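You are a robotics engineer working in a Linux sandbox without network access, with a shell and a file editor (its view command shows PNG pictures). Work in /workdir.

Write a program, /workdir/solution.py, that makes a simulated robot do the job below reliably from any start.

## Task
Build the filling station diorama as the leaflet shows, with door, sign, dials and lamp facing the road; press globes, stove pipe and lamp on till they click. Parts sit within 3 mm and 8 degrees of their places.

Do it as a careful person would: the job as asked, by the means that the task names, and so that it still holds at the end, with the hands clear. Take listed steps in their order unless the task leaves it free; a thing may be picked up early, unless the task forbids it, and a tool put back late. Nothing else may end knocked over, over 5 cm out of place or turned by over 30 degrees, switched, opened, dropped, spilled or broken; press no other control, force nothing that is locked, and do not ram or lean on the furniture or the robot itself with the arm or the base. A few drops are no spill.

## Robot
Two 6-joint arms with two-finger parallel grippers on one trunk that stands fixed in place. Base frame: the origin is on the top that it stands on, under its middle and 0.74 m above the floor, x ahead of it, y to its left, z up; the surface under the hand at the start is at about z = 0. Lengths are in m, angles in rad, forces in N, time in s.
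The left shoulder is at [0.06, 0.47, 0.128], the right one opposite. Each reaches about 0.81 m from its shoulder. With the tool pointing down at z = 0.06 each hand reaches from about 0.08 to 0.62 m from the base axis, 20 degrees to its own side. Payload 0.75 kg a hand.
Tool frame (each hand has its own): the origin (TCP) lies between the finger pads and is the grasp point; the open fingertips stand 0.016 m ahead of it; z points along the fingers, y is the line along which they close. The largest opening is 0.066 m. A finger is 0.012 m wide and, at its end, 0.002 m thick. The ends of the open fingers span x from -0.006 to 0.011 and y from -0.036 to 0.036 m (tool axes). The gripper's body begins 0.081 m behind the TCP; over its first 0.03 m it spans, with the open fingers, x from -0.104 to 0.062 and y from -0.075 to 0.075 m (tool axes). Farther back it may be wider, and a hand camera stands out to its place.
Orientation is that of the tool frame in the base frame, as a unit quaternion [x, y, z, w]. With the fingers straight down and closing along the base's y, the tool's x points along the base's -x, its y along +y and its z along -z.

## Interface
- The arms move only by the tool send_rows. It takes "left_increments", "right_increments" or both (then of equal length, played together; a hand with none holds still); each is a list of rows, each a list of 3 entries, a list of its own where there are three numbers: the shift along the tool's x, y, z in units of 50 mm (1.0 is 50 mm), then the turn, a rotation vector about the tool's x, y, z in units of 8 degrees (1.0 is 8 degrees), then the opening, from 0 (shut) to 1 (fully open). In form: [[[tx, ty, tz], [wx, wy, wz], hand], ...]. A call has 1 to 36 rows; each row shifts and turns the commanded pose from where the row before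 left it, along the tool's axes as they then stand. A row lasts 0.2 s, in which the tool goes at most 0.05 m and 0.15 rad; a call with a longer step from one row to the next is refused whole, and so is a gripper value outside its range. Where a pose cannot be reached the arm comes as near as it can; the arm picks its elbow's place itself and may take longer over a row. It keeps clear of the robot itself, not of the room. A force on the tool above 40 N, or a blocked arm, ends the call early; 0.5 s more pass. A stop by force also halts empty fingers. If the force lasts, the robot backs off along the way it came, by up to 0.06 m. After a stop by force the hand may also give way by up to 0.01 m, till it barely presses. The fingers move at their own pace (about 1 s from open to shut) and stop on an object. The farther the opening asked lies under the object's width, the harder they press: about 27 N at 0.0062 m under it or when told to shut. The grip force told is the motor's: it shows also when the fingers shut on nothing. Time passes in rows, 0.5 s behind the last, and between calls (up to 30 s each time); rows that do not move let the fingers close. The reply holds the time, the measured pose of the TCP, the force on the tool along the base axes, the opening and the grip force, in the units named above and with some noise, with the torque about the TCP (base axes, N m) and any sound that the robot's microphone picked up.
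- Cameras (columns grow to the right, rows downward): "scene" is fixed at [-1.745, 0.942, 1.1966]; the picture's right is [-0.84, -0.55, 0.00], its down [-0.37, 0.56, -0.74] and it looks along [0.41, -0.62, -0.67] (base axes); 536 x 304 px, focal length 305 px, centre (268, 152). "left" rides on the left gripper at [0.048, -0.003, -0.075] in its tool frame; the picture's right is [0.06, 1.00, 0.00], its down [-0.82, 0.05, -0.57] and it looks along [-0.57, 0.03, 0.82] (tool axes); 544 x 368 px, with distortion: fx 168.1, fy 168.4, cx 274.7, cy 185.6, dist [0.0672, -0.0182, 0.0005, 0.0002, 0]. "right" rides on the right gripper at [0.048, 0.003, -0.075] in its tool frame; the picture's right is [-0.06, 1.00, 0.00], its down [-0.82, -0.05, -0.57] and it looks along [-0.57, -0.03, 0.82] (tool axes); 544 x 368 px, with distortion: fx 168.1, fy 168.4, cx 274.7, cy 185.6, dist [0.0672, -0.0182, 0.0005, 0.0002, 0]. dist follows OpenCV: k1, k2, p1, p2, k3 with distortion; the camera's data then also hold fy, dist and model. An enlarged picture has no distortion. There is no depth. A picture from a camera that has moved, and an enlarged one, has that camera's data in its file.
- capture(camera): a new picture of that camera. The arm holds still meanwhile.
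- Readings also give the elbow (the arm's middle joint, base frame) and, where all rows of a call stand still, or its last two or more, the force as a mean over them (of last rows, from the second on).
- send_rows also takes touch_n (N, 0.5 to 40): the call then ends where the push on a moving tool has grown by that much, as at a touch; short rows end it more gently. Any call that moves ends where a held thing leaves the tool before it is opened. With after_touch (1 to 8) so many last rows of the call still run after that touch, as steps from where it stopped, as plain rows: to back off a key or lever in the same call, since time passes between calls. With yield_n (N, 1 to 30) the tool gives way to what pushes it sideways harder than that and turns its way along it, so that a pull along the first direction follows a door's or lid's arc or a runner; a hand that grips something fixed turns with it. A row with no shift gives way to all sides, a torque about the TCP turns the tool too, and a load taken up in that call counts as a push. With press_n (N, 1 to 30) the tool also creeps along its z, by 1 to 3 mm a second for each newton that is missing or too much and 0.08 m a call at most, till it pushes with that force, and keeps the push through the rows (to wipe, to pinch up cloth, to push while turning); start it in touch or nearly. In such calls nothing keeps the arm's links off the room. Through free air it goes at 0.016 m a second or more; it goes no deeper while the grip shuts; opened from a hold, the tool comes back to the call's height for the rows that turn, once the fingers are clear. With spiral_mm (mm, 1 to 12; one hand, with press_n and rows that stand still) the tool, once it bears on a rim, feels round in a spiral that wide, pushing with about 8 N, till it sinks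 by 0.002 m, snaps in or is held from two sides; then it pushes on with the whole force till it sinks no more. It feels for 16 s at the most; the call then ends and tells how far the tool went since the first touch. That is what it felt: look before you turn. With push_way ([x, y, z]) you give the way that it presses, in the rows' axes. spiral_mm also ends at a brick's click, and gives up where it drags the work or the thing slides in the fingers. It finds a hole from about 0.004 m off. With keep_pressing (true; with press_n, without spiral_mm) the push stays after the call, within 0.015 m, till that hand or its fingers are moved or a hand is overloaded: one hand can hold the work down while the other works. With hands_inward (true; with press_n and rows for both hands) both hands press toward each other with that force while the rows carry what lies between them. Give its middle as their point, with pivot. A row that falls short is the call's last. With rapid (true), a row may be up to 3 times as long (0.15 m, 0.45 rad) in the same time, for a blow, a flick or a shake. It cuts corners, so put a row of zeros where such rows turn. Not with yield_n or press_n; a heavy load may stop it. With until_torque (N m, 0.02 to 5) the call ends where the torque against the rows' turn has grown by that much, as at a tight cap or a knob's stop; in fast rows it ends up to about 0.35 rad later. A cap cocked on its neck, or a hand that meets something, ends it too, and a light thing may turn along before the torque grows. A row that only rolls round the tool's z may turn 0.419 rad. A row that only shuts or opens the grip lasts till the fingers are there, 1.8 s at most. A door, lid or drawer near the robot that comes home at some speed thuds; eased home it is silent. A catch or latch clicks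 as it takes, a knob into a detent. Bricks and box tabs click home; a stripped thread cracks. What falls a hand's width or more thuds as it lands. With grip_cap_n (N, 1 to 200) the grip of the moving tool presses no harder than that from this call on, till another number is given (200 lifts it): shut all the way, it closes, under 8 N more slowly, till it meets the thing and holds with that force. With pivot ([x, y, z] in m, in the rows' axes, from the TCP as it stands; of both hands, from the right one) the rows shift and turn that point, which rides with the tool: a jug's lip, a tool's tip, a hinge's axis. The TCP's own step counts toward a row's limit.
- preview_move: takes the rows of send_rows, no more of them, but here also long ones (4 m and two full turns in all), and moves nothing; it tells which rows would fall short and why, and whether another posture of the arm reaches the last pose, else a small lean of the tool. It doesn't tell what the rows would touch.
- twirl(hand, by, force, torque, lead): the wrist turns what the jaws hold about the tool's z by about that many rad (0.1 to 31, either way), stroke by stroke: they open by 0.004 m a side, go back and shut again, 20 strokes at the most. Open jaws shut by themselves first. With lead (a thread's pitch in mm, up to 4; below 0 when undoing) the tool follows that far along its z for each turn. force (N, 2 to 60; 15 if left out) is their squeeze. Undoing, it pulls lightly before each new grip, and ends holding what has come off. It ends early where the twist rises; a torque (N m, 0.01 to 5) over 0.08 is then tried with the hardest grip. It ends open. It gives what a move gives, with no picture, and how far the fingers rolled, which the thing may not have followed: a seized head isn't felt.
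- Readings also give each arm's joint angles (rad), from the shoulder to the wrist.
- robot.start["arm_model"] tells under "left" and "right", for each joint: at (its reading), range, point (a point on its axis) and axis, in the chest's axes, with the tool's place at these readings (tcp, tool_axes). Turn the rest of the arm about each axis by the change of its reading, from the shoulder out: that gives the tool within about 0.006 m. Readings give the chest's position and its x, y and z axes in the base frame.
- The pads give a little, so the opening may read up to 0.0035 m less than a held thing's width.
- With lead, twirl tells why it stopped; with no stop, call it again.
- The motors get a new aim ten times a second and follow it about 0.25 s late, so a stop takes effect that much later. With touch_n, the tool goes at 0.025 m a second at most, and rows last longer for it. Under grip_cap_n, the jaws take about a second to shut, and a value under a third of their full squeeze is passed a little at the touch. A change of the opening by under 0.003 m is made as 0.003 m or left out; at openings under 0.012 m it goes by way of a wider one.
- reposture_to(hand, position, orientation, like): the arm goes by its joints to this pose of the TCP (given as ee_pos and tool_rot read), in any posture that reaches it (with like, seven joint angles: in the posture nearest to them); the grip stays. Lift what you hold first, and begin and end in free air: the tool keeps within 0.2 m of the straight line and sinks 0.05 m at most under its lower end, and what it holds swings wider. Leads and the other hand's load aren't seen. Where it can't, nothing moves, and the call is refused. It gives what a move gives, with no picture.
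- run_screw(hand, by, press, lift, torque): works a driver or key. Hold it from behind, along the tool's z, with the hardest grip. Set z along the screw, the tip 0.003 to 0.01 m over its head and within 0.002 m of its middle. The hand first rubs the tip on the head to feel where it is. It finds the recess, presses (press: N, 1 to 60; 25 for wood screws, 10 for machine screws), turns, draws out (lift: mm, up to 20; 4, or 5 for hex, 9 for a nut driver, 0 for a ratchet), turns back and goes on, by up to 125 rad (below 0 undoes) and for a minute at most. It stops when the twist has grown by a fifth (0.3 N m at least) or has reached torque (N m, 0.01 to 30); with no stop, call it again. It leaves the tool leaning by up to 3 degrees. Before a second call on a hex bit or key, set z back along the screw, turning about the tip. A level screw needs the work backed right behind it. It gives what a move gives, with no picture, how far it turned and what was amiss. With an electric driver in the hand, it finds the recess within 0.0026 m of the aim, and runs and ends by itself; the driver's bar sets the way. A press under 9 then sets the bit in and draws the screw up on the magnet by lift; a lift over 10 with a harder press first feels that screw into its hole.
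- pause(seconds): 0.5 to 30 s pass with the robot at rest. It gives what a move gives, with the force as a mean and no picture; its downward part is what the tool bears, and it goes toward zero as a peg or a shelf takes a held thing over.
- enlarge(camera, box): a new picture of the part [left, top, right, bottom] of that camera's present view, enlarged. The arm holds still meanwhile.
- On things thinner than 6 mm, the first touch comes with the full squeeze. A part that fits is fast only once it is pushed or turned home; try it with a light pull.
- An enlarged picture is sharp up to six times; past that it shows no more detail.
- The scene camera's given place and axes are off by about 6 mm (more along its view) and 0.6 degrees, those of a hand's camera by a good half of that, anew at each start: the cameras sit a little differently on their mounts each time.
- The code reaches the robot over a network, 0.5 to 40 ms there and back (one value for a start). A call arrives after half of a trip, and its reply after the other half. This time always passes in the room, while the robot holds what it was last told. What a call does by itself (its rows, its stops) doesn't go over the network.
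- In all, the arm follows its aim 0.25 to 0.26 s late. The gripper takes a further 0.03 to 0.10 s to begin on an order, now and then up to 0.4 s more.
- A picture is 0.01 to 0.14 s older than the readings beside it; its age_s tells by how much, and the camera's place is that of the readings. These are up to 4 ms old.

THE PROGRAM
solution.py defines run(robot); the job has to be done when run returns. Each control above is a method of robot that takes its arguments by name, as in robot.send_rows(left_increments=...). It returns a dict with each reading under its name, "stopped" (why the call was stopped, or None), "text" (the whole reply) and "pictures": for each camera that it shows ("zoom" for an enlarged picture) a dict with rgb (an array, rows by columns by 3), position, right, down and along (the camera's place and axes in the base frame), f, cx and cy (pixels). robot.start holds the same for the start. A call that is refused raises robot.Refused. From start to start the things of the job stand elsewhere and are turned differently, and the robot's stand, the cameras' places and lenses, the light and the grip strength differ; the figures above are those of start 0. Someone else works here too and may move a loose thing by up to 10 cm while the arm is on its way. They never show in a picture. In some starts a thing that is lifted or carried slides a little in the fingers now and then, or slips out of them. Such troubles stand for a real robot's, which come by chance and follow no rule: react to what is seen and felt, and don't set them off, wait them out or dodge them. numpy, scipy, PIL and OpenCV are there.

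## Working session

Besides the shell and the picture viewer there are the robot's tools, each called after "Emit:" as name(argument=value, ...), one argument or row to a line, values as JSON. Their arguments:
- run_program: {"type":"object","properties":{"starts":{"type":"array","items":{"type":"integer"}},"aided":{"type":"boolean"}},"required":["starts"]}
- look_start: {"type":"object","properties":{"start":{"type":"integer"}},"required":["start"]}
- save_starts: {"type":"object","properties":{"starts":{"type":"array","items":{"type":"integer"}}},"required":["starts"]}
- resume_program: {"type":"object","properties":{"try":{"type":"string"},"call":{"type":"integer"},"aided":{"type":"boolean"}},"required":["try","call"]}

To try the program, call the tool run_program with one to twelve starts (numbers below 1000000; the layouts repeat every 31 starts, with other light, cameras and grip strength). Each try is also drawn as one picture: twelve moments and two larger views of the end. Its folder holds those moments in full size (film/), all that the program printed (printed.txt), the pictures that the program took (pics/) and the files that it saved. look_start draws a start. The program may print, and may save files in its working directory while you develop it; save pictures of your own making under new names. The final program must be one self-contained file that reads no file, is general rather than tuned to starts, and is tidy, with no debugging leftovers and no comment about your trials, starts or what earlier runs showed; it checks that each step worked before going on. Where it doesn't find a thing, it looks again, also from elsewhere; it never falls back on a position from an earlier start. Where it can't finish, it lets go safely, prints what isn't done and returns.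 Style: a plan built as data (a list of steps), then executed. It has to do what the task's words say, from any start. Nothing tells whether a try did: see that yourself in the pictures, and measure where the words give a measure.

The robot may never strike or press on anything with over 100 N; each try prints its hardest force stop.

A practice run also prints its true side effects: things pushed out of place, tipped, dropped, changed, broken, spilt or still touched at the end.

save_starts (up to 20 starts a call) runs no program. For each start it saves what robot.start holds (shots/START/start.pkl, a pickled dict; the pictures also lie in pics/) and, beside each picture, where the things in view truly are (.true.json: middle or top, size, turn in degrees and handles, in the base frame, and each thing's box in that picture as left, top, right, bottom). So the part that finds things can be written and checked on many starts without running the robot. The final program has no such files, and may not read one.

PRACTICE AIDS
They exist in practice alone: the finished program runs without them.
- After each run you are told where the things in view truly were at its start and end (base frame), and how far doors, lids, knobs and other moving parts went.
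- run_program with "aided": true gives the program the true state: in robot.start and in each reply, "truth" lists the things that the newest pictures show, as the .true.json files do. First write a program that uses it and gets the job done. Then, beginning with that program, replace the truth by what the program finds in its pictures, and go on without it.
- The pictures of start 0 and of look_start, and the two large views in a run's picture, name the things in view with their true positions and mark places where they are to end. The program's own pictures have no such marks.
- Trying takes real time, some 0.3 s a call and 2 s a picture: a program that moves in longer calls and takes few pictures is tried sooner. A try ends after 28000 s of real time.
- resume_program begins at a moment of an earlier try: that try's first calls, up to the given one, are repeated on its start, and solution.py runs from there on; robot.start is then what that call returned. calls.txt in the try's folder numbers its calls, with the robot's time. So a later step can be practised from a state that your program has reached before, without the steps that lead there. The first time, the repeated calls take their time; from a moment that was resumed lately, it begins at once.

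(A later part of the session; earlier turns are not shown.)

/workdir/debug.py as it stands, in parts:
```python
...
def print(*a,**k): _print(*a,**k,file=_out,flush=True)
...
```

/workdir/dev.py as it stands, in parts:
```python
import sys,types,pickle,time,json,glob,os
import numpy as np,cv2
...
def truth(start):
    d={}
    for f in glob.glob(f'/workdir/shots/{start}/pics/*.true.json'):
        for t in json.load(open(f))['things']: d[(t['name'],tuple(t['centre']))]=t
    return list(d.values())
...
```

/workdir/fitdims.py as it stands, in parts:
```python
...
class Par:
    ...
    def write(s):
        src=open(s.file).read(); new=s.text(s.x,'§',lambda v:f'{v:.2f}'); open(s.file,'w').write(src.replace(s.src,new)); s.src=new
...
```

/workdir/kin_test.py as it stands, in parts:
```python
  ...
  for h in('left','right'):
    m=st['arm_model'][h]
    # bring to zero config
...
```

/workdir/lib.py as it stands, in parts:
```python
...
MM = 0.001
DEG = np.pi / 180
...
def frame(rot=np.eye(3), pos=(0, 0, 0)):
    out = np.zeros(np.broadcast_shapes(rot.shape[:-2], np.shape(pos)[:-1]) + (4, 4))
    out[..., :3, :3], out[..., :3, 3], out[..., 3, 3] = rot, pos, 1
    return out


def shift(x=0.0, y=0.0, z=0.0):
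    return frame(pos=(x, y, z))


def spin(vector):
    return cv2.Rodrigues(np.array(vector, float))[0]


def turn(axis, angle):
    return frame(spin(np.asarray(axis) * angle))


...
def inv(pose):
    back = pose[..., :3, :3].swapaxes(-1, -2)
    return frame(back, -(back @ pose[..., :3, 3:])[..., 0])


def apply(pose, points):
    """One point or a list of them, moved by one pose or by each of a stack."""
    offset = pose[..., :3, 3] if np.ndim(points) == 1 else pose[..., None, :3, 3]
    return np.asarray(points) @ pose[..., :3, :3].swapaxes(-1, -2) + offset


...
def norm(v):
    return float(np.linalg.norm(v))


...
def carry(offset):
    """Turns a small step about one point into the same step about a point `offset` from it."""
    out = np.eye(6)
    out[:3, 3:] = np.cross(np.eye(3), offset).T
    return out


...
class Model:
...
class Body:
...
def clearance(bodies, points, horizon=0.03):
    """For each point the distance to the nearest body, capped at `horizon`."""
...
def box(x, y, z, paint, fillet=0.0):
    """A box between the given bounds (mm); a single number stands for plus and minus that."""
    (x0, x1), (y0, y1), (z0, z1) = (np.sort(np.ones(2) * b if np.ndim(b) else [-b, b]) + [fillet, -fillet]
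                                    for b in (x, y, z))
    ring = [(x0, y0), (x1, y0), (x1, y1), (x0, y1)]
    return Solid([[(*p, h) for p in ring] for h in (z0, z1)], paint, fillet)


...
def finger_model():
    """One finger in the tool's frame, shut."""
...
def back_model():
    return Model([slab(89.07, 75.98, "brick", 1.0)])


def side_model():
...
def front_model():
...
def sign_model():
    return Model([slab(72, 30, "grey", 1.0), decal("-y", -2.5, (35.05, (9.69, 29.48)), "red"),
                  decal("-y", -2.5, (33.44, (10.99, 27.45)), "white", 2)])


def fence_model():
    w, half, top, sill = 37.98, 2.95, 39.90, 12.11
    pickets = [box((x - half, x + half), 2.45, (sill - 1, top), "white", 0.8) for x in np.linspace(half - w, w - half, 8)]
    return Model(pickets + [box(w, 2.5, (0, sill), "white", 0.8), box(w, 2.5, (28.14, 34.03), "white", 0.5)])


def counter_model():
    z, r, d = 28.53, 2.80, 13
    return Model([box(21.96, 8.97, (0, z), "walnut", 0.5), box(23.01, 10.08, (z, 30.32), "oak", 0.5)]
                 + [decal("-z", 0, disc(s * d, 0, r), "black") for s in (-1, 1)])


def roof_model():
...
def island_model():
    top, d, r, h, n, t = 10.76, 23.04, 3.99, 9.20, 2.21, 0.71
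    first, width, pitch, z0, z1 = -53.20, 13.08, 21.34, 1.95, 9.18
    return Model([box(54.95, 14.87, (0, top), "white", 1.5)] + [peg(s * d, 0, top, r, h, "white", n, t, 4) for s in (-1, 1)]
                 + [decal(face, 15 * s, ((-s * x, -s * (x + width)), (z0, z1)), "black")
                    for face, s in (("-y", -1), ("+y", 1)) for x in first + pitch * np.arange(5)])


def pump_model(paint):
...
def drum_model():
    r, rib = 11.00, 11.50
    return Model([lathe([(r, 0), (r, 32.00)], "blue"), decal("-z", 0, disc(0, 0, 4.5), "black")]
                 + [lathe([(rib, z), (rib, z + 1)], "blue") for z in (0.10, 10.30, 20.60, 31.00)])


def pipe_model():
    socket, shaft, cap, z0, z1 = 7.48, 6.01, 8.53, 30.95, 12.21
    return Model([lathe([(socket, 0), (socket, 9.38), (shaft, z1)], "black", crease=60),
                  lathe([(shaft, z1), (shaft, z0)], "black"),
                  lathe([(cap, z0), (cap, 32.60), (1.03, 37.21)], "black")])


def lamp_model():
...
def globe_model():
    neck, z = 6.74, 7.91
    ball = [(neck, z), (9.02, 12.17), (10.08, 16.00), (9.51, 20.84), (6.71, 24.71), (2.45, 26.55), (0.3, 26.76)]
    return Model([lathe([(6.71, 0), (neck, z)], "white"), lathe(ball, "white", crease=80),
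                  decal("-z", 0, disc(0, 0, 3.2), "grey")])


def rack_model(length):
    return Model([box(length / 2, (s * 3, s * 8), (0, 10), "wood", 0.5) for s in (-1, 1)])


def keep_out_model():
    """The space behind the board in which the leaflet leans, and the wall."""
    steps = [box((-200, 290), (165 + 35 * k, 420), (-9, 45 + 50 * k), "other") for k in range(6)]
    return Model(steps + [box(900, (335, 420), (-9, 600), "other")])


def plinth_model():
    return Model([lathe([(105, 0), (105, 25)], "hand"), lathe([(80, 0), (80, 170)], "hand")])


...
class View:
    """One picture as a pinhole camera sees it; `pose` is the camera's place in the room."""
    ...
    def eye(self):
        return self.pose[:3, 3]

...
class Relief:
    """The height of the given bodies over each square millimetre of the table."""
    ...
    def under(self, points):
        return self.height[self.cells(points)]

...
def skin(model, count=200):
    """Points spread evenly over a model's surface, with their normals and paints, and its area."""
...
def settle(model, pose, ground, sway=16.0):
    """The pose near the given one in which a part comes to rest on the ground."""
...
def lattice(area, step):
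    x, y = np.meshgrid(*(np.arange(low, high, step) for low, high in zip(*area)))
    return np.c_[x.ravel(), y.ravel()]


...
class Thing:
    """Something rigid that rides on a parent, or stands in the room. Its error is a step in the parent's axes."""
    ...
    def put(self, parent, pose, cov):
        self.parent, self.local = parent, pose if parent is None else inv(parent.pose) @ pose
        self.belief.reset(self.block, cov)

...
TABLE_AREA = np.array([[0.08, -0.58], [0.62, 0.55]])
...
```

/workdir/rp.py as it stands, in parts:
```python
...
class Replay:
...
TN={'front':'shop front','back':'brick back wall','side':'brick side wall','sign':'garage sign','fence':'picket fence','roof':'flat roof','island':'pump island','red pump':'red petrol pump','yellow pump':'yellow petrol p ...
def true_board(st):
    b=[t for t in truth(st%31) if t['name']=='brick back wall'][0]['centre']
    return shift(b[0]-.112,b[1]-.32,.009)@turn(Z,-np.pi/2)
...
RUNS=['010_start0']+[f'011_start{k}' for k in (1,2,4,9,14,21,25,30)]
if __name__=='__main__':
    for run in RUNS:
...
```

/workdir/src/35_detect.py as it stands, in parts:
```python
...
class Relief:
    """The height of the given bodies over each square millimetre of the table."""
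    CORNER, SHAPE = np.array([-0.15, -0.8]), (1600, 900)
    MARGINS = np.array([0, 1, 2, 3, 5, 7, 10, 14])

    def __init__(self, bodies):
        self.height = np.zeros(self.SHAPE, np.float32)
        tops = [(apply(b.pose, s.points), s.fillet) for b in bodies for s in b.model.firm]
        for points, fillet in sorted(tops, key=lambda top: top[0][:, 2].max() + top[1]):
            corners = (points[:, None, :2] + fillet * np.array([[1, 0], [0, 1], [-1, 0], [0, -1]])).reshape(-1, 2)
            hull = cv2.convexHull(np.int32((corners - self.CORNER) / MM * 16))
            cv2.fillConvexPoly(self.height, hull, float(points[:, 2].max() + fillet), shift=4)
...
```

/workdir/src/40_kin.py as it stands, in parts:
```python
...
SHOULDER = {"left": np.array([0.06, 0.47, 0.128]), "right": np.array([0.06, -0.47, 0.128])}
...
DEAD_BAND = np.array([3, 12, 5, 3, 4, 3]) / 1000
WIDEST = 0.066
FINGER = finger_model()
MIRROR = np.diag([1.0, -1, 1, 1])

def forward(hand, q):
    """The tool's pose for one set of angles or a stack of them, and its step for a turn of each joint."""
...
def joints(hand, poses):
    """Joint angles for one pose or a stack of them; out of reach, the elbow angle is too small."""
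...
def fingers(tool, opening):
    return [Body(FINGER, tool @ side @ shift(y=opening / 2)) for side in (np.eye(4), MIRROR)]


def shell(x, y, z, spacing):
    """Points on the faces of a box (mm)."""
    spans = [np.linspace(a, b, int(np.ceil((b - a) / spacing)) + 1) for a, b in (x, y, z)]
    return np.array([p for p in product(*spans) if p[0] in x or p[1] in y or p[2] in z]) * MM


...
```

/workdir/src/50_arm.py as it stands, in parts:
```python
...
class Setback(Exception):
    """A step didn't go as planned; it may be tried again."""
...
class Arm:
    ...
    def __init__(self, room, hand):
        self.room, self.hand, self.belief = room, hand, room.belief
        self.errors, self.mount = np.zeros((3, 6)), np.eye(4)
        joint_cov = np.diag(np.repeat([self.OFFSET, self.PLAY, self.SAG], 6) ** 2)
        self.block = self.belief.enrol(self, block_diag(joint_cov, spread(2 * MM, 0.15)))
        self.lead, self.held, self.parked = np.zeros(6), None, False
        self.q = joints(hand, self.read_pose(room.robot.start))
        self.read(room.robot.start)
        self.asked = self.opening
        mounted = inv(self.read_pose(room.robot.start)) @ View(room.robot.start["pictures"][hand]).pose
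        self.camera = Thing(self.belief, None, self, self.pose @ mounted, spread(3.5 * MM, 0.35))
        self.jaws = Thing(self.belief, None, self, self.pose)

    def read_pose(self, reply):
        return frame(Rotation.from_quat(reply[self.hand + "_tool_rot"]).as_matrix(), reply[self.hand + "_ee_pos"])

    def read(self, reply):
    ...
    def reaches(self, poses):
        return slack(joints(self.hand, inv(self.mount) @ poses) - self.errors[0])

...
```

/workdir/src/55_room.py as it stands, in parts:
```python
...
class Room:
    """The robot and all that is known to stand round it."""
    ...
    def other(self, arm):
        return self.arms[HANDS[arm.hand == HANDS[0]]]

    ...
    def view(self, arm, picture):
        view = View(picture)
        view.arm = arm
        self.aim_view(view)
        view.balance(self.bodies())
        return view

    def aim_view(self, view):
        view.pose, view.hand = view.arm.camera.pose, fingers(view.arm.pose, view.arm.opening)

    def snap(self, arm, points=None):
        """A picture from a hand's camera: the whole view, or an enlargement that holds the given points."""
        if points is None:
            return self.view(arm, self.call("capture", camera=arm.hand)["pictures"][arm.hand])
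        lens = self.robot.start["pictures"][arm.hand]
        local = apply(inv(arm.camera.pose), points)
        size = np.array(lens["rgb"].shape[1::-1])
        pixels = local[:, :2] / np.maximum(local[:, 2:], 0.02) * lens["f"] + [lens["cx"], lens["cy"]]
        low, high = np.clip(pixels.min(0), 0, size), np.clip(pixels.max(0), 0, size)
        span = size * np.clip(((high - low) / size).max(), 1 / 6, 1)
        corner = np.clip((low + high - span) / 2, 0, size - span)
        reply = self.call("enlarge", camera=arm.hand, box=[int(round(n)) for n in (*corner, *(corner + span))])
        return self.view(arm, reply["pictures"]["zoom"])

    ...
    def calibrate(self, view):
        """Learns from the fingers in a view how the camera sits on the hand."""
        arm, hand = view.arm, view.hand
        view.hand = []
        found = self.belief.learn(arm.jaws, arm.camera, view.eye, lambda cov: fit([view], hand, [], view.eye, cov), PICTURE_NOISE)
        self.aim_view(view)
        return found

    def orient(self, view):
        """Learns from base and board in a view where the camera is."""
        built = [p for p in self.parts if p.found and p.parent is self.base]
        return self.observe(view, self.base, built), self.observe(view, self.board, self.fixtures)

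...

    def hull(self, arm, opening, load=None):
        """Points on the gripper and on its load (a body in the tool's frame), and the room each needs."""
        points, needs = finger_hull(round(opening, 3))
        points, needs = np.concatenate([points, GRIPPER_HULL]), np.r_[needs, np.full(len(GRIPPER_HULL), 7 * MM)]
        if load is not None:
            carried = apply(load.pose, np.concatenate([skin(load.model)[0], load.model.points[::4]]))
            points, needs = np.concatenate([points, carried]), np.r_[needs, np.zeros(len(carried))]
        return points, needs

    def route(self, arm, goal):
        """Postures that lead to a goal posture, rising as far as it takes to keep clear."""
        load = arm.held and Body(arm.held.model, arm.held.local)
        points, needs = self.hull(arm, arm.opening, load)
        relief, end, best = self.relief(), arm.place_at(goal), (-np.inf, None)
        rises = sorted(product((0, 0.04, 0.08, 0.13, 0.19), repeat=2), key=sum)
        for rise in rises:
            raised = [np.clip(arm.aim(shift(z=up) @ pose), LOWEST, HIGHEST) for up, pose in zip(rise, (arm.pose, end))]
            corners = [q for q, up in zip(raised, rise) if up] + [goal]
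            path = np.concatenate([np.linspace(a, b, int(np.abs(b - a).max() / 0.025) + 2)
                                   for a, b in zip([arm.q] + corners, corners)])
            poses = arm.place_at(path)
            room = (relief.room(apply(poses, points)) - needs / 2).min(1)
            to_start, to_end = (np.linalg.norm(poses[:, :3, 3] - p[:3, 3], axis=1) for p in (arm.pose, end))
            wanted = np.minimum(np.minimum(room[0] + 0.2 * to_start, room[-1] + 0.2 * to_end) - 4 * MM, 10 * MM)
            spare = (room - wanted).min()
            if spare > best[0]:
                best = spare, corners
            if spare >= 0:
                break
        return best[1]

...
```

```bash
cd /workdir; cp -r src src_ctx3
cat > src/25_kit.py <<'E'


BALL_RADIUS, BALL_HEIGHT = 10 * MM, 17 * MM
UPRIGHT, UPSIDE_DOWN = np.eye(3), spin(X * np.pi)
ON_FACE, ON_BACK, ON_LEFT, ON_RIGHT = (spin(axis * np.pi / 2) for axis in (X, -X, -Y, Y))


@dataclass(eq=False)
class Kind:
    """What is known of a part beforehand.

    rests: the ways it may lie. turns: in how many ways round it fits (0: any). holds: where it
    may be gripped, each as closing axis, point (mm) and how much that is disliked."""
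    model: Model
    rests: list
    turns: int
    holds: list = ()
    ball: bool = False
    racked: bool = False

    def __post_init__(self):
        self.rests = np.array(self.rests)
        self.rack = rack_model(1.2 * self.model.high[0] / MM)

    @cached_property
    def in_rack(self):
        return Kind(Model(self.model.solids + self.rack.solids), [UPRIGHT], self.turns)

    @cached_property
    def ways_round(self):
        count = self.turns or 24
        return np.array([turn(Z, 2 * np.pi * k / count) for k in range(count)])


def upper_edge(height, *places):
    return [(Y, (s * x, 0, height), x / 12) for x in places for s in ((1, -1) if x else (1,))]


def pump_kind(paint):
    return Kind(pump_model(paint), [UPRIGHT, ON_FACE, ON_BACK, ON_LEFT, ON_RIGHT], 1,
                [(axis, (0, 0, z), dislike + (axis is X) / 4) for axis in (X, Y) for z, dislike in ((44, 0), (34, 0.2))])


KINDS = {
    "front": Kind(front_model(), [UPRIGHT], 1, upper_edge(66, 0, 10, 20), racked=True),
    "back": Kind(back_model(), [UPRIGHT], 2, upper_edge(66, 0, 10, 20), racked=True),
    "side": Kind(side_model(), [UPRIGHT], 2, upper_edge(66, 0, 6), racked=True),
    "sign": Kind(sign_model(), [UPRIGHT], 1, upper_edge(21, 0, 12), racked=True),
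    "fence": Kind(fence_model(), [UPRIGHT], 2, upper_edge(30, 0, 10), racked=True),
    "counter": Kind(counter_model(), [UPRIGHT, ON_FACE, ON_LEFT, UPSIDE_DOWN], 2,
                    [(Y, (0, 0, 21), 0), (Y, (0, 0, 14), 0.3), (Y, (10, 0, 18), 0.5), (X, (0, 0, 21), 0.5),
                     (X, (0, 0, 14), 0.6), (Z, (0, 0, 15), 0.5)]),
    "roof": Kind(roof_model(), [UPRIGHT], 1, [(Y, (-9, 11, 15), 0), (Y, (-2, 11, 15), 0), (X, (-9, 9, 15), 0.3)]),
    "island": Kind(island_model(), [UPRIGHT], 2, [(Y, (0, 0, 6.5), 0)]),
    "red pump": pump_kind("red"),
    "yellow pump": pump_kind("yellow"),
    "drum": Kind(drum_model(), [UPRIGHT, ON_FACE], 0, [(Y, (0, 0, 16), 0), (Y, (0, 0, 24), 0.1)]),
    "pipe": Kind(pipe_model(), [UPRIGHT, ON_FACE], 0, [(Y, (0, 0, 17), 0), (Y, (0, 0, 21), 0.1), (Y, (0, 0, 6), 0.5)]),
    "lamp": Kind(lamp_model(), [UPRIGHT, ON_LEFT, ON_RIGHT], 1,
                 [(spin(Z * a * DEG) @ Y, (0, 0, 30), 0) for a in range(0, 180, 15)]),
    "globe": Kind(globe_model(), [UPRIGHT, spin(X * 80 * DEG), UPSIDE_DOWN], 0, [(Y, (0, 0, 17), 0)], ball=True),
}
E
python - <<'E'
import re
s=open('src/40_kin.py').read()
i=s.index('def shell(')
s=s[:i]+'''def gripper(tool, opening):
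    return fingers(tool, opening) + [Body(HOUSING, tool)]


def shell(x, y, z, spacing=21):
    """Points on the faces of a box (mm)."""
    spans = [np.linspace(a, b, int(np.ceil((b - a) / spacing)) + 1) for a, b in (x, y, z)]
    return np.array([p for p in product(*spans) if p[0] in x or p[1] in y or p[2] in z]) * MM


def finger_span(back):
    """Where a finger begins and ends along the tool's x, at a distance behind its tip."""
    return -1.6 * MM - 0.39 * back, 9.4 * MM + 0.19 * back


def shut_hull():
    """Points on the shut gripper: where each lies, the room it needs, and how it moves as the fingers open."""
    rows = [(*point, 7 * MM, 0) for bounds in HOUSING_BOXES for point in shell(*bounds)]
    for back, side in product(np.array([0, 3, 6, 10, 14, 19, 25, 32, 40, 50, 60]) * MM, (-1, 1)):
        inner, outer = FINGER_LEAN * back, min(2 * MM + 0.47 * back, 9 * MM + 0.3 * back)
        rows += [(x, side * y, FINGER_TIP - back, 0.08 * max(back - 10 * MM, 0), side / 2)
                 for x in np.linspace(*finger_span(back), 4) for y in (inner, outer)]
    rows = np.array(rows)
    return rows[:, :3], rows[:, 3], rows[:, 4:] * Y


HULL, HULL_NEEDS, HULL_OPENS = shut_hull()


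def hull(opening):
    """Points on the gripper, for one opening or for each of a list."""
    return HULL + np.asarray(opening)[..., None, None] * HULL_OPENS
'''
s=s.replace('''WIDEST = 0.066
FINGER = finger_model()
''','''STIFFNESS = np.array([43, 265, 227, 10.4, 37, 10.4])
WIDEST, FINGER_TIP, FINGER_MIDDLE, FINGER_LEAN = 0.066, 0.016, 0.0039, 0.11
HOUSING_BOXES = [((-30, 30), (-38, 38), (-76, -45)), ((-30, 32), (-78, 78), (-108, -76)),
                 ((25, 62), (-19, 19), (-90, -68)), ((-104, -28), (-24, 24), (-135, -92)),
                 ((-30, 30), (-30, 30), (-230, -135))]
FINGER, HOUSING = finger_model(), Model([box(*bounds, "other") for bounds in HOUSING_BOXES])
''')
open('src/40_kin.py','w').write(s)

s=open('src/55_room.py').read()
i=s.index('    def hull(self'); j=s.index('    def route(')
s=s[:i]+s[j:]
s=s.replace('''        load = arm.held and Body(arm.held.model, arm.held.local)
        points, needs = self.hull(arm, arm.opening, load)
''','''        points, needs = hull(max(arm.opening, arm.asked)), HULL_NEEDS
        if arm.held:
            load = apply(arm.held.local, np.concatenate([skin(arm.held.model)[0], arm.held.model.points[::4]]))
            points, needs = np.concatenate([points, load]), np.r_[needs, np.zeros(len(load))]
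''')
s=s.replace('''        view.pose, view.hand = view.arm.camera.pose, fingers(view.arm.pose, view.arm.opening)
''','''        arm, other = view.arm, self.other(view.arm)
        view.pose, view.hand = arm.camera.pose, fingers(arm.pose, arm.opening) + gripper(other.pose, other.opening)
''')
s=s.replace("arm, hand = view.arm, view.hand\n","arm, hand = view.arm, view.hand[:2]\n")
s=s.replace("lens = self.robot.start[\"pictures\"][arm.hand]","lens = arm.lens")
s=s.replace("built = [p for p in self.parts if p.found and p.parent is self.base]","built = [p for p in self.parts if p.placed]")
open('src/55_room.py','w').write(s)

s=open('src/50_arm.py').read()
s=s.replace('''        mounted = inv(self.read_pose(room.robot.start)) @ View(room.robot.start["pictures"][hand]).pose
''','''        self.lens = room.robot.start["pictures"][hand]
        mounted = inv(self.read_pose(room.robot.start)) @ View(self.lens).pose
''')
open('src/50_arm.py','w').write(s)
E
cat > src/65_grasp.py <<'E'


# ---------------------------------------------------------------- choosing grasps and regrasps

JAW_MARGIN = 4.5 * MM
REGRASP_COST = 9.0


class Grasps:
    """All grasps of a kind of part, as tool poses in its frame: [grasp, way round the part]."""

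    def __init__(self, kind):
        points, rows = np.concatenate([skin(kind.model, 900)[0], kind.model.points]), []
        for (axis, point, dislike), side, angle in product(kind.holds, (1, -1), np.arange(0, 360, 7.5) * DEG):
            way = spin(axis * angle) @ (X if axis is Z else -Z)
            rot = np.c_[np.cross(side * axis, way), side * axis, way]
            for depth in (6 * MM, 9 * MM, 12 * MM):
                contact = np.array([FINGER_MIDDLE, 0, depth])
                pose = frame(rot, np.array(point) * MM - rot @ contact)
                local = apply(inv(pose), points)
                back = FINGER_TIP - local[:, 2]
                low, high = finger_span(back)
                swept = (back > 0) & (local[:, 0] > low) & (local[:, 0] < high)
                at_pads = swept & (back < FINGER_TIP - depth + 4 * MM)
                half = np.abs(local[:, 1])
                width = 2 * half[at_pads].max(initial=0)
                bulge = np.max((half - FINGER_LEAN * back)[swept], initial=0) - width / 2
                opening = 2 * (half[swept].max(initial=0) + JAW_MARGIN)
                if bulge < 0.8 * MM and opening < WIDEST and clearance([Body(HOUSING, pose)], points).min() > 4 * MM:
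                    rows.append((pose, contact, width, opening, dislike + depth / (10 * MM)))
        poses, self.contacts, self.widths, self.openings, self.dislikes = (np.array(x) for x in zip(*rows))
        self.poses = kind.ways_round @ poses[:, None]


grasps_of = lru_cache(None)(Grasps)


def grasp_costs(arm, kind, pose, relief, rise):
    """How awkward each grasp of a part at that pose is for an arm that has to rise from there."""
    grasps = grasps_of(kind)
    tools = pose @ grasps.poses
    costs = np.full(tools.shape[:2], np.inf)
    tilt, cant = np.arccos(np.clip(-tools[..., 2, 2], -1, 1)), np.abs(tools[..., 2, 1])
    number, way = np.nonzero((tilt < 62 * DEG) & (cant < 0.4))
    tools = tools[number, way]
    spare = np.minimum(arm.reaches(tools), arm.reaches(np.array([shift(z=rise) @ tools, tools @ shift(z=-0.04)])).min(0) + 0.06)
    number, way, tools, spare = (x[spare > 0] for x in (number, way, tools, spare))
    room = np.minimum(*((relief.room(apply(tools, hull(w[number]))) - HULL_NEEDS).min(1)
                        for w in (grasps.openings, grasps.widths)))
    jac = forward(arm.hand, joints(arm.hand, tools))[1]
    give = np.linalg.norm((jac[:, :3] / STIFFNESS) @ jac[:, 2, :, None], axis=(1, 2))
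    cost = (grasps.dislikes[number] + (tilt[number, way] / (40 * DEG)) ** 2 + 30 * cant[number, way] ** 2
            + 0.06 / (spare + 0.03) + 3 * MM / np.maximum(room, 0.3 * MM) + give / (1.5 * MM))
    costs[number, way] = np.where(room >= 0, cost, np.inf)
    return costs


def free_spots(room, relief, radius):
    """Level places with room round them: before the base and on either side of it."""
    places = lattice(TABLE_AREA + [[0.06, 0.1], [-0.06, -0.1]], 0.01)
    disc = lattice([[-1, -1], [1.01, 1.01]], 0.1)
    disc = disc[np.linalg.norm(disc, axis=1) <= 1]
    ground = relief.under(places)
    level = np.ptp(relief.under(places[:, None] + (radius + 4 * MM) * disc), axis=1) < 0.5 * MM
    free = relief.under(places[:, None] + (radius + 0.035) * disc).max(1) < ground + 12 * MM
    spots = np.c_[places, ground][level & free & (ground < 0.012)]
    wished = apply(room.base.pose, np.array([[0, -0.14, 0], [-0.21, -0.05, 0], [0.21, -0.05, 0]]))
    cost = np.linalg.norm(spots[:, None, :2] - wished[:, :2], axis=2) + 0.04 * (spots[:, 2:] < 4 * MM)
    return spots[np.unique(cost.argmin(0))] if len(spots) else spots


def way_stations(room, kind, relief):
    """Poses in which a part may be set down to be gripped anew, and how much each is disliked."""
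    model, flat, poses, dislikes = kind.model, Relief([]), [], []
    spots = [] if kind.racked else free_spots(room, relief, model.radius)
    for number, rest in enumerate(kind.rests):
        lying = settle(model, frame(rest, 0.3 * X - rest @ model.middle), flat)
        lying = shift(*-apply(lying, model.middle)[:2]) @ lying
        turns = 1 if kind.turns == 0 and abs(rest[2, 2]) > 0.9 else 12
        for spot, k in product(spots, range(turns)):
            poses.append(shift(*spot) @ turn(Z, 2 * np.pi * k / turns) @ lying)
            dislikes.append((number > 0) * (3.0 if kind.turns == 0 else 0.5) + 20 * max(model.high[2] * rest[2, 2] - 0.06, 0))
    return poses, np.array(dislikes)


@dataclass
class Move:
    """One carry: the grasp's number, the tool in the part's frame, and the pose in which the part ends."""
    arm: Arm
    number: int
    grasp: np.ndarray
    goal: np.ndarray
    final: bool
    cost: float


def plan_move(room, part, held=None):
    """The first carry on the best way to a part's seat; with `held`, the best end of that carry."""
    kind, relief, arms = part.kind, room.relief([part]), list(room.arms.values())
    grasps = grasps_of(kind)

    def costs_at(pose, rise=0.03):
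        return np.array([grasp_costs(arm, kind, pose, relief, rise) for arm in arms])

    if held:
        first = np.full((len(arms), *grasps.poses.shape[:2]), np.inf)
        first[arms.index(held.arm), held.number] = np.linalg.norm(grasps.poses[held.number] - held.grasp, axis=(1, 2))
    else:
        first = costs_at(part.pose) + part.mishaps
    goals, there, beyond = [part.seat], costs_at(part.seat, part.step.depth * MM + 0.02)[None], np.zeros(1)
    if np.min(first.min(-1) + there[0].min(-1)) > REGRASP_COST + 6:
        stations, dislikes = way_stations(room, kind, relief)
        goals += stations
        there = np.array([there[0]] + [costs_at(pose) for pose in stations])
        best, beyond = there.min(-1), np.r_[0, np.full(len(stations), np.inf)]
        for _ in range(3):
            onward = (best + beyond[:, None, None]).min(0)
            beyond[1:] = (best[1:] + onward).min((1, 2)) + REGRASP_COST + dislikes
    total = first.min(-1) + there.min(-1) + beyond[:, None, None]
    goal, hand, number = np.unravel_index(total.argmin(), total.shape)
    if total.min() == np.inf:
        raise Setback(f"no way to grip and carry the {part.name}")
    grasp, release = (grasps.poses[number, costs.argmin()] for costs in (first[hand, number], there[goal, hand, number]))
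    return Move(arms[hand], number, grasp, goals[goal] @ release @ inv(grasp), goal == 0, total.min())
E
cat > src/58_parts.py <<'E'


@dataclass(frozen=True)
class Step:
    """One part's place on its host: position (mm), turn (degrees), and how far it slides down onto it (mm)."""
    name: str
    kind: str
    host: str
    at: tuple
    depth: float
    turn: float = 0.0
    clicks: bool = False


class Part(Thing):
    def __init__(self, room, step):
        self.step, self.name, self.kind = step, step.name, KINDS[step.kind]
        super().__init__(room.belief, self.kind.model)
        self.host = next((p for p in room.parts if p.name == step.host), room.base)
        self.found, self.placed, self.rack, self.mishaps = False, False, None, 0.0

    @property
    def seat(self):
        return self.host.pose @ shift(*np.array(self.step.at) * MM) @ turn(Z, self.step.turn * DEG)
E
cat > src/90_plan.py <<'E'


# ---------------------------------------------------------------- the job, in the leaflet's order

PLAN = [
    Step("counter", "counter", "base", (-65.05, 44.1, 16.1), 8),
    Step("left side wall", "side", "base", (-115.2, 41.3, 16.1), 75, turn=90),
    Step("right side wall", "side", "base", (-15.0, 41.3, 16.1), 75, turn=90),
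    Step("back wall", "back", "base", (-65.1, 72.35, 16.1), 75),
    Step("shop front", "front", "base", (-65.1, 10.3, 16.1), 75),
    Step("roof", "roof", "base", (-65.1, 41.3, 92.1), 7),
    Step("stove pipe", "pipe", "roof", (40.0, 20.05, 9.1), 8, clicks=True),
    Step("sign", "sign", "roof", (0, -30.85, 9.1), 7.7),
    Step("oil drum", "drum", "base", (31.95, 46.2, 16.1), 8),
    Step("fence", "fence", "base", (80.1, 75.4, 16.1), 9),
    Step("pump island", "island", "base", (55.05, -45.9, 16.1), 8),
    Step("red pump", "red pump", "pump island", (-23, 0, 10.8), 9),
    Step("yellow pump", "yellow pump", "pump island", (23, 0, 10.8), 9),
    Step("lamp", "lamp", "base", (118.0, 21.75, 16.1), 9, clicks=True),
    Step("red pump's globe", "globe", "red pump", (0, 0, 53.8), 7, clicks=True),
    Step("yellow pump's globe", "globe", "yellow pump", (0, 0, 53.8), 7, clicks=True),
]
E
cat > t20.py <<'E'
"offline planner test on true layouts (lying parts: random yaw)"
from rp import *
def world(st,rng):
    r=Replay('011_start1'); room=Room(r); B=true_board(st)
    room.board.put(None,B,np.zeros((6,6))); room.base.put(room.board,B@shift(y=.01),np.zeros((6,6)))
    room.bounds=[Body(keep_out_model(),B)]+[Body(plinth_model(),shift(*p[:2])) for p in SHOULDER.values()]
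    T=truth(st); G=Relief([room.board,room.base])
    for s in PLAN:
        p=Part(room,s); room.parts.append(p); t=[x for x in T if x['name']==TN[s.kind]]
        if not t: continue
        t=t[0]; T.remove(t); K=p.kind
        if t.get('tilt',0)<30: rot=spin(Z*t['yaw']*DEG)
        else: rot=spin(Z*rng.uniform(0,7))@K.rests[rng.integers(1,len(K.rests)-(s.kind in('globe','counter')))]
        pose=frame(rot,t['centre']-rot@K.model.middle)
        p.put(room.board,pose if K.racked else settle(K.model,pose,G),np.zeros((6,6))); p.found=True
        if K.racked: room.fixtures.append(Thing(room.belief,K.rack,room.board,pose))
    return room
def desc(T): return 'tilt %2.0f az %4.0f cam %s'%(np.degrees(np.arccos(-T[2,2])),np.degrees(np.arctan2(T[1,2],T[0,2])),'up' if T[2,0]>0 else 'lo')
if __name__=='__main__':
  for st in eval(sys.argv[1]):
    room=world(st,np.random.default_rng(st)); out=[]
    for p in room.parts:
        if p.found:
          s=''; t=time.time()
          for k in range(4):
            try: m=plan_move(room,p)
            except Setback as e: s+=' FAIL'; break
            s+=f' {m.arm.hand[0]}{m.cost:.1f}'+(f' [{desc(p.pose@m.grasp)} > {desc(m.goal@m.grasp)} up{m.goal[2,2]:.0f}]' if len(sys.argv)>2 else '')
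            p.put(room.board,m.goal,np.zeros((6,6)))
            if m.final: break
          if len(sys.argv)>2: print(p.name.ljust(20),s,'%.1fs'%(time.time()-t))
          out.append(p.name[:5]+s)
        p.put(p.host,p.seat,np.zeros((6,6))); p.placed=p.found=True
    if len(sys.argv)==2: print(st,'|'.join(o for o in out if 'FAIL' in o or o.count('.')>1 or float((re.findall(r'\d+\.\d',o) or [0])[0])>11))
E
sed -i 's/^import sys,types/import re,sys,types/' dev.py; time python t20.py "[0]" v
```

```text
counter               l13.8 [tilt  8 az -171 cam lo > tilt  8 az  -90 cam lo up1] 0.7s
left side wall        l4.4 [tilt  8 az   90 cam up > tilt  8 az   -0 cam up up1] 0.5s
right side wall       l14.5 [tilt 45 az   90 cam lo > tilt 45 az   -0 cam lo up1] 0.1s
back wall             l6.1 [tilt 23 az   90 cam up > tilt 23 az  -90 cam up up1] 0.6s
shop front            l4.9 [tilt 15 az    0 cam up > tilt 15 az  -90 cam up up1] 0.6s
roof                  FAIL 0.4s
stove pipe            r26.3 [tilt  2 az  162 cam lo > tilt  2 az   30 cam lo up0] r9.7 [tilt 36 az -150 cam up > tilt 52 az   75 cam lo up1] 6.9s
sign                  l5.5 [tilt  8 az  -90 cam up > tilt  8 az  -90 cam up up1] 0.4s
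oil drum              r4.7 [tilt 15 az  136 cam lo > tilt 15 az   90 cam lo up1] 0.8s
fence                 r6.1 [tilt 22 az   90 cam lo > tilt 22 az   90 cam lo up1] 0.4s
pump island           r5.6 [tilt  0 az    0 cam lo > tilt  0 az    0 cam lo up1] 0.2s
red pump              r25.7 [tilt 15 az -162 cam up > tilt 15 az   60 cam up up0] r9.9 [tilt 37 az -120 cam up > tilt 52 az    0 cam lo up1] 3.2s
yellow pump           r3.6 [tilt  0 az    0 cam lo > tilt  0 az    0 cam lo up1] 0.5s
lamp                  r35.3 [tilt 11 az  133 cam up > tilt 13 az  -11 cam up up-0] r18.1 [tilt 40 az -177 cam up > tilt 53 az   75 cam lo up1] 4.7s
red pump's globe      l9.1 [tilt 18 az   55 cam lo > tilt 60 az  -45 cam up up1] 0.6s
yellow pump's globe   r13.6 [tilt 23 az   61 cam up > tilt 60 az   30 cam lo up1] 0.2s
real	0m21.264s
user	0m20.486s
sys	0m0.960s
```

```bash
cd /workdir; cat > t21.py <<'E'
from t20 import *
room=world(0,np.random.default_rng(0))
for k,K in KINDS.items():
    g=grasps_of(K); print(k,g.poses.shape[:2],np.unique((g.widths*1e3).round())[:9],np.unique((g.openings*1e3).round())[:9])
print([(t['name'],t['centre']) for t in truth(0) if 'side' in t['name'] or 'counter' in t['name'] or 'roof' in t['name']])
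def br(p,pose,arm,n=4):
    K=p.kind; g=grasps_of(K); R=room.relief([p]); c=grasp_costs(arm,K,pose,R,.03)
    for i in np.argsort(c.ravel())[:n]:
        a,b=np.unravel_index(i,c.shape); T=pose@g.poses[a,b]; jac=forward(arm.hand,joints(arm.hand,T))[1]
        print(p.name,'%.1f'%c[a,b],desc(T),'dis %.1f'%g.dislikes[a],'sl %.2f'%arm.reaches(T),'room %.1f'%((R.room(apply(T,hull(g.openings[a])))-HULL_NEEDS).min()*1e3),'give',((jac[:3]/STIFFNESS)@jac[2]*1e3).round(1))
L,Rr=room.arms.values()
P={p.name:p for p in room.parts}
br(P['counter'],P['counter'].pose,L);br(P['counter'],P['counter'].seat,L)
br(P['roof'],P['roof'].pose,Rr);br(P['roof'],P['roof'].seat,Rr)
br(P['stove pipe'],P['stove pipe'].pose,Rr);br(P['red pump'],P['red pump'].pose,Rr)
E
python t21.py
```

```text
front (699, 1) [5.] [14.]
back (701, 2) [5.] [14.]
side (580, 2) [5.] [14.]
sign (804, 1) [5.] [14.]
fence (756, 2) [5.] [14.]
counter (1728, 2) [18. 19. 20. 31. 44. 46.] [27. 28. 29. 40. 53. 54. 55.]
roof (13, 1) [34.] [43.]
island (198, 2) [30.] [39.]
red pump (1152, 1) [17. 24.] [26. 33.]
yellow pump (1152, 1) [17. 24.] [26. 33.]
drum (576, 24) [22. 23.] [32.]
pipe (811, 24) [12. 13. 14. 15. 16. 17.] [21. 22. 23. 24. 25. 26.]
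lamp (2609, 1) [13.] [22. 23. 24. 25.]
globe (288, 24) [20.] [29.]
[('shop counter', [0.271, 0.322, 0.024]), ('brick side wall', [0.405, 0.286, 0.047]), ('brick side wall', [0.333, 0.286, 0.047]), ('flat roof', [0.475, -0.284, 0.02])]
counter 1.7 tilt  8 az -171 cam lo dis 0.6 sl 0.30 room 7.0 give [ 0.2 -0.4  0.5]
counter 1.7 tilt  8 az -171 cam lo dis 0.6 sl 0.30 room 7.0 give [ 0.2 -0.4  0.5]
counter 1.7 tilt  0 az    0 cam lo dis 0.6 sl 0.25 room 7.0 give [ 0.4 -0.3  0.5]
counter 1.7 tilt  0 az    0 cam lo dis 0.6 sl 0.25 room 7.0 give [ 0.4 -0.3  0.5]
counter 12.1 tilt  8 az  -90 cam lo dis 0.6 sl 0.29 room 0.0 give [ 0.1 -0.7  1.8]
counter 12.1 tilt  8 az  -90 cam lo dis 0.6 sl 0.29 room 0.0 give [ 0.1 -0.7  1.8]
counter 12.4 tilt  8 az  -90 cam lo dis 0.9 sl 0.29 room 0.0 give [ 0.1 -0.6  1.8]
counter 12.4 tilt  8 az  -90 cam lo dis 0.9 sl 0.29 room 0.0 give [ 0.1 -0.6  1.8]
roof 2.8 tilt  0 az    0 cam lo dis 1.5 sl 0.73 room 7.0 give [0.5 0.2 1.1]
roof 3.0 tilt  8 az    6 cam lo dis 1.5 sl 0.61 room 7.0 give [0.7 0.2 1.1]
roof 3.1 tilt  0 az    0 cam lo dis 1.5 sl 0.11 room 7.0 give [0.5 0.2 1. ]
roof 3.1 tilt  8 az    6 cam up dis 1.5 sl 0.17 room 7.0 give [0.7 0.2 1.1]
roof 4.5 tilt 23 az    0 cam up dis 1.5 sl 0.21 room 7.0 give [ 1.2 -0.2  2.3]
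roof inf tilt  0 az    0 cam lo dis 1.5 sl -0.25 room 7.0 give [0.1 0.1 1.6]
roof inf tilt  8 az    0 cam up dis 1.5 sl -0.25 room 7.0 give [ 0.4 -0.   1.8]
roof inf tilt 15 az    0 cam up dis 1.5 sl -0.16 room 7.0 give [ 0.8 -0.2  2. ]
stove pipe 2.3 tilt  2 az  162 cam up dis 1.2 sl 0.32 room 7.0 give [0.4 0.1 0.5]
stove pipe 2.3 tilt  2 az  162 cam up dis 1.2 sl 0.32 room 7.0 give [0.4 0.1 0.5]
stove pipe 2.3 tilt  2 az  162 cam lo dis 1.2 sl 0.25 room 7.0 give [0.4 0.1 0.5]
stove pipe 2.3 tilt  2 az  162 cam lo dis 1.2 sl 0.25 room 7.0 give [0.4 0.1 0.5]
red pump 3.1 tilt 23 az -162 cam up dis 1.4 sl 0.13 room 5.0 give [-0.3  0.3  0.4]
red pump 3.1 tilt 15 az -162 cam up dis 1.4 sl 0.06 room 5.0 give [-0.1  0.3  0.3]
red pump 3.2 tilt 15 az -162 cam up dis 1.6 sl 0.09 room 5.0 give [-0.1  0.3  0.3]
red pump 3.2 tilt 23 az -162 cam up dis 1.6 sl 0.16 room 5.0 give [-0.3  0.3  0.4]
```

```bash
cd /workdir; python - <<'E'
s=open('src/40_kin.py').read()
s=s.replace('''HOUSING_BOXES = [((-30, 30), (-38, 38), (-76, -45)), ((-30, 32), (-78, 78), (-108, -76)),
                 ((25, 62), (-19, 19), (-90, -68)), ((-104, -28), (-24, 24), (-135, -92)),
                 ((-30, 30), (-30, 30), (-230, -135))]''','''FINGER_BASE = ((-28, 28), (6, 34), (-76, -45))
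HOUSING_BOXES = [((-30, 32), (-78, 78), (-108, -76)), ((25, 62), (-19, 19), (-90, -68)),
                 ((-104, -28), (-24, 24), (-135, -92)), ((-30, 30), (-30, 30), (-230, -135))]''')
s=s.replace('''    rows = [(*point, 7 * MM, 0) for bounds in HOUSING_BOXES for point in shell(*bounds)]
''','''    rows = [(*point, 7 * MM, 0) for bounds in HOUSING_BOXES for point in shell(*bounds)]
    rows += [(x, side * y, z, 4 * MM, side / 2) for x, y, z in shell(*FINGER_BASE, 16) for side in (-1, 1)]
''')
open('src/40_kin.py','w').write(s)
s=open('src/35_detect.py').read()
s=s.replace("[0, 1, 2, 3, 5, 7, 10, 14]","[0, 1, 2, 3, 5, 7, 9, 12, 16]")
open('src/35_detect.py','w').write(s)
s=open('src/65_grasp.py').read()
s=s.replace('''                swept = (back > 0) & (local[:, 0] > low) & (local[:, 0] < high)
                at_pads = swept & (back < FINGER_TIP - depth + 4 * MM)
                half = np.abs(local[:, 1])
''','''                half = np.abs(local[:, 1])
                swept = (back > -MM) & (local[:, 0] > low) & (local[:, 0] < high) & (half < WIDEST / 2)
                at_pads = swept & (back < FINGER_TIP - depth + 4 * MM)
''')
s=s.replace("3 * MM / np.maximum(room, 0.3 * MM)","4 * MM / (np.maximum(room, 0) + MM)")
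s=s.replace("np.arange(0, 360, 7.5)","np.arange(0, 360, 5)")
open('src/65_grasp.py','w').write(s)
s=open('src/25_kit.py').read()
s=s.replace("[(Y, (-9, 11, 15), 0), (Y, (-2, 11, 15), 0), (X, (-9, 9, 15), 0.3)]","[(Y, (-9, 11, 18), 0), (Y, (-2, 11, 18), 0), (X, (-9, 9, 18), 0.3)]")
open('src/25_kit.py','w').write(s)
E
time python t20.py "[0,1]" v
```

```text
counter               l4.4 [tilt  5 az -171 cam lo > tilt  5 az  -90 cam lo up1] 0.9s
left side wall        l4.3 [tilt  5 az   90 cam lo > tilt  5 az    0 cam lo up1] 0.6s
right side wall       l12.0 [tilt 45 az   90 cam lo > tilt 45 az   -0 cam lo up1] 0.2s
back wall             l6.2 [tilt 25 az   90 cam up > tilt 25 az  -90 cam up up1] 0.8s
shop front            l4.6 [tilt 10 az    0 cam up > tilt 10 az  -90 cam up up1] 0.8s
roof                  r5.9 [tilt 15 az  -84 cam up > tilt 15 az   90 cam up up1] 0.4s
stove pipe            r26.4 [tilt  2 az  162 cam lo > tilt  2 az   30 cam lo up0] r9.7 [tilt 33 az -150 cam up > tilt 55 az   75 cam lo up1] 11.2s
sign                  l5.6 [tilt 10 az  -90 cam up > tilt 10 az  -90 cam up up1] 0.4s
oil drum              r4.5 [tilt 10 az  -89 cam lo > tilt 10 az   90 cam lo up1] 1.2s
fence                 r5.9 [tilt 20 az   90 cam up > tilt 20 az   90 cam up up1] 0.5s
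pump island           r5.6 [tilt  0 az    0 cam lo > tilt  0 az    0 cam lo up1] 0.3s
red pump              r25.9 [tilt 15 az -162 cam up > tilt 15 az   -0 cam up up0] r10.0 [tilt 40 az  180 cam up > tilt 50 az    0 cam lo up1] 5.9s
yellow pump           r3.5 [tilt  5 az -151 cam up > tilt  5 az   90 cam up up1] 0.6s
lamp                  r29.2 [tilt 11 az  133 cam up > tilt 13 az  -11 cam up up-0] r12.1 [tilt 37 az -176 cam up > tilt 55 az   75 cam lo up1] 6.1s
red pump's globe      l9.2 [tilt 28 az   55 cam lo > tilt 50 az  -45 cam up up1] 0.7s
yellow pump's globe   r12.6 [tilt 23 az   61 cam up > tilt 60 az   30 cam lo up1] 0.4s
counter               l4.6 [tilt  9 az   26 cam up > tilt  5 az   90 cam lo up1] 0.2s
left side wall        l3.9 [tilt  5 az   90 cam lo > tilt  5 az  180 cam lo up1] 0.2s
right side wall       l6.3 [tilt 25 az   90 cam lo > tilt 25 az   -0 cam lo up1] 0.2s
back wall             l4.7 [tilt 10 az   90 cam up > tilt 10 az  -90 cam up up1] 0.3s
shop front            l3.9 [tilt  0 az    0 cam lo > tilt  0 az    0 cam lo up1] 0.2s
roof                  r7.6 [tilt 30 az -105 cam up > tilt 30 az   90 cam up up1] 0.1s
stove pipe            r9.9 [tilt 28 az  -66 cam lo > tilt 60 az   30 cam up up1] 0.7s
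sign                  l4.8 [tilt  0 az    0 cam lo > tilt  0 az    0 cam lo up1] 0.1s
oil drum              r8.6 [tilt 45 az  111 cam up > tilt 45 az   75 cam lo up1] 0.7s
fence                 r7.7 [tilt 30 az   90 cam up > tilt 30 az   90 cam up up1] 0.2s
pump island           r5.8 [tilt  0 az    0 cam lo > tilt  0 az    0 cam lo up1] 0.1s
red pump              r22.0 [tilt 30 az -122 cam up > tilt 60 az   90 cam lo up1] r3.8 [tilt  0 az  -90 cam up > tilt  0 az    0 cam lo up1] 6.4s
yellow pump           r3.6 [tilt  0 az    0 cam lo > tilt  0 az    0 cam lo up1] 0.2s
lamp                  FAIL 5.7s
red pump's globe      l10.4 [tilt 18 az -101 cam lo > tilt 60 az  -45 cam up up1] 0.5s
real	0m47.478s
user	0m45.530s
sys	0m2.021s
```

```bash
cd /workdir; python - <<'E'
from t20 import *
print({k:v for k,v in Replay('011_start1').start['arm_model']['left'].items()})
import collections
C=collections.defaultdict(list)
for st in range(31): C[tuple(true_board(st)[:2,3].round(3))].append(st)
for k,v in C.items(): print(k,v)
for k,v in C.items():
    room=world(v[0],np.random.default_rng(0))
    for p in room.parts:
        if p.kind.racked or p.name in('roof','counter','pump island'):
            try: m=plan_move(room,p); print(k,p.name,f' {m.arm.hand[0]}{m.cost:.1f} [{desc(p.pose@m.grasp)} > {desc(m.goal@m.grasp)}]') if m.cost>7 else 0
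            except Setback: print(k,p.name,'FAIL')
        p.put(p.host,p.seat,np.zeros((6,6))); p.placed=p.found=True
E
```

```text
{'at': [0.92921, 0.40212, 0.0, 1.02329, 0.0014, 1.73206, 0.92258], 'range': [[-3.05433, 3.05433], [-1.81514, 1.22173], [0.0, 0.0], [0.03491, 3.10669], [-3.05433, 3.05433], [-1.8326, 2.19911], [-3.05433, 3.05433]], 'point': [[0.06, 0.47, -0.048], [0.06, 0.47, 0.0], [0.06, 0.47, 0.0], [0.1631, 0.332, 0.2528], [0.2815, 0.1735, 0.2818], [0.3407, 0.0942, 0.2963], [0.3396, 0.0954, 0.1915]], 'axis': [[0.0, 0.0, -1.0], [0.8012, 0.5984, 0.0], [0.0, 0.0, 0.0], [0.8012, 0.5984, 0.0], [-0.5921, 0.7927, -0.1449], [0.8013, 0.5982, -0.0014], [0.0107, -0.012, 0.9999]], 'slides': [False, False, False, False, False, False, False], 'tcp': [0.3386, 0.0966, 0.0965], 'tool_axes': [[-0.9999, 0.006, 0.01], [0.0061, 0.9999, 0.0119], [-0.0099, 0.0119, -0.9999]]}
(np.float64(0.365), np.float64(-0.059)) [0, 10, 11, 20]
(np.float64(0.365), np.float64(-0.009)) [1, 4, 6, 7, 8, 12, 15, 16, 17, 19, 27, 28, 29]
(np.float64(0.315), np.float64(-0.009)) [2, 3, 9, 13, 21, 22, 24, 26]
(np.float64(0.315), np.float64(-0.109)) [5, 18]
(np.float64(0.315), np.float64(-0.059)) [14, 25, 30]
(np.float64(0.365), np.float64(-0.109)) [23]
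(np.float64(0.365), np.float64(-0.059)) right side wall  l12.0 [tilt 45 az   90 cam lo > tilt 45 az   -0 cam lo]
(np.float64(0.365), np.float64(-0.009)) roof  r7.6 [tilt 30 az -105 cam up > tilt 30 az   90 cam up]
(np.float64(0.365), np.float64(-0.009)) fence  r7.7 [tilt 30 az   90 cam up > tilt 30 az   90 cam up]
(np.float64(0.315), np.float64(-0.009)) counter  l36.4 [tilt 15 az  158 cam up > tilt 15 az   -9 cam up]
(np.float64(0.315), np.float64(-0.109)) counter  l24.1 [tilt 40 az  -80 cam up > tilt 40 az   -0 cam up]
(np.float64(0.315), np.float64(-0.109)) right side wall FAIL
(np.float64(0.315), np.float64(-0.059)) counter  l7.1 [tilt  5 az  -14 cam lo > tilt  5 az  -90 cam lo]
(np.float64(0.315), np.float64(-0.059)) right side wall  l8.8 [tilt 35 az   90 cam lo > tilt 35 az   -0 cam lo]
(np.float64(0.365), np.float64(-0.109)) counter  l18.4 [tilt  9 az  -18 cam up > tilt  5 az  -30 cam up]
(np.float64(0.365), np.float64(-0.109)) right side wall FAIL
(np.float64(0.365), np.float64(-0.109)) back wall  l8.3 [tilt 35 az  -90 cam lo > tilt 35 az  -90 cam lo]
```

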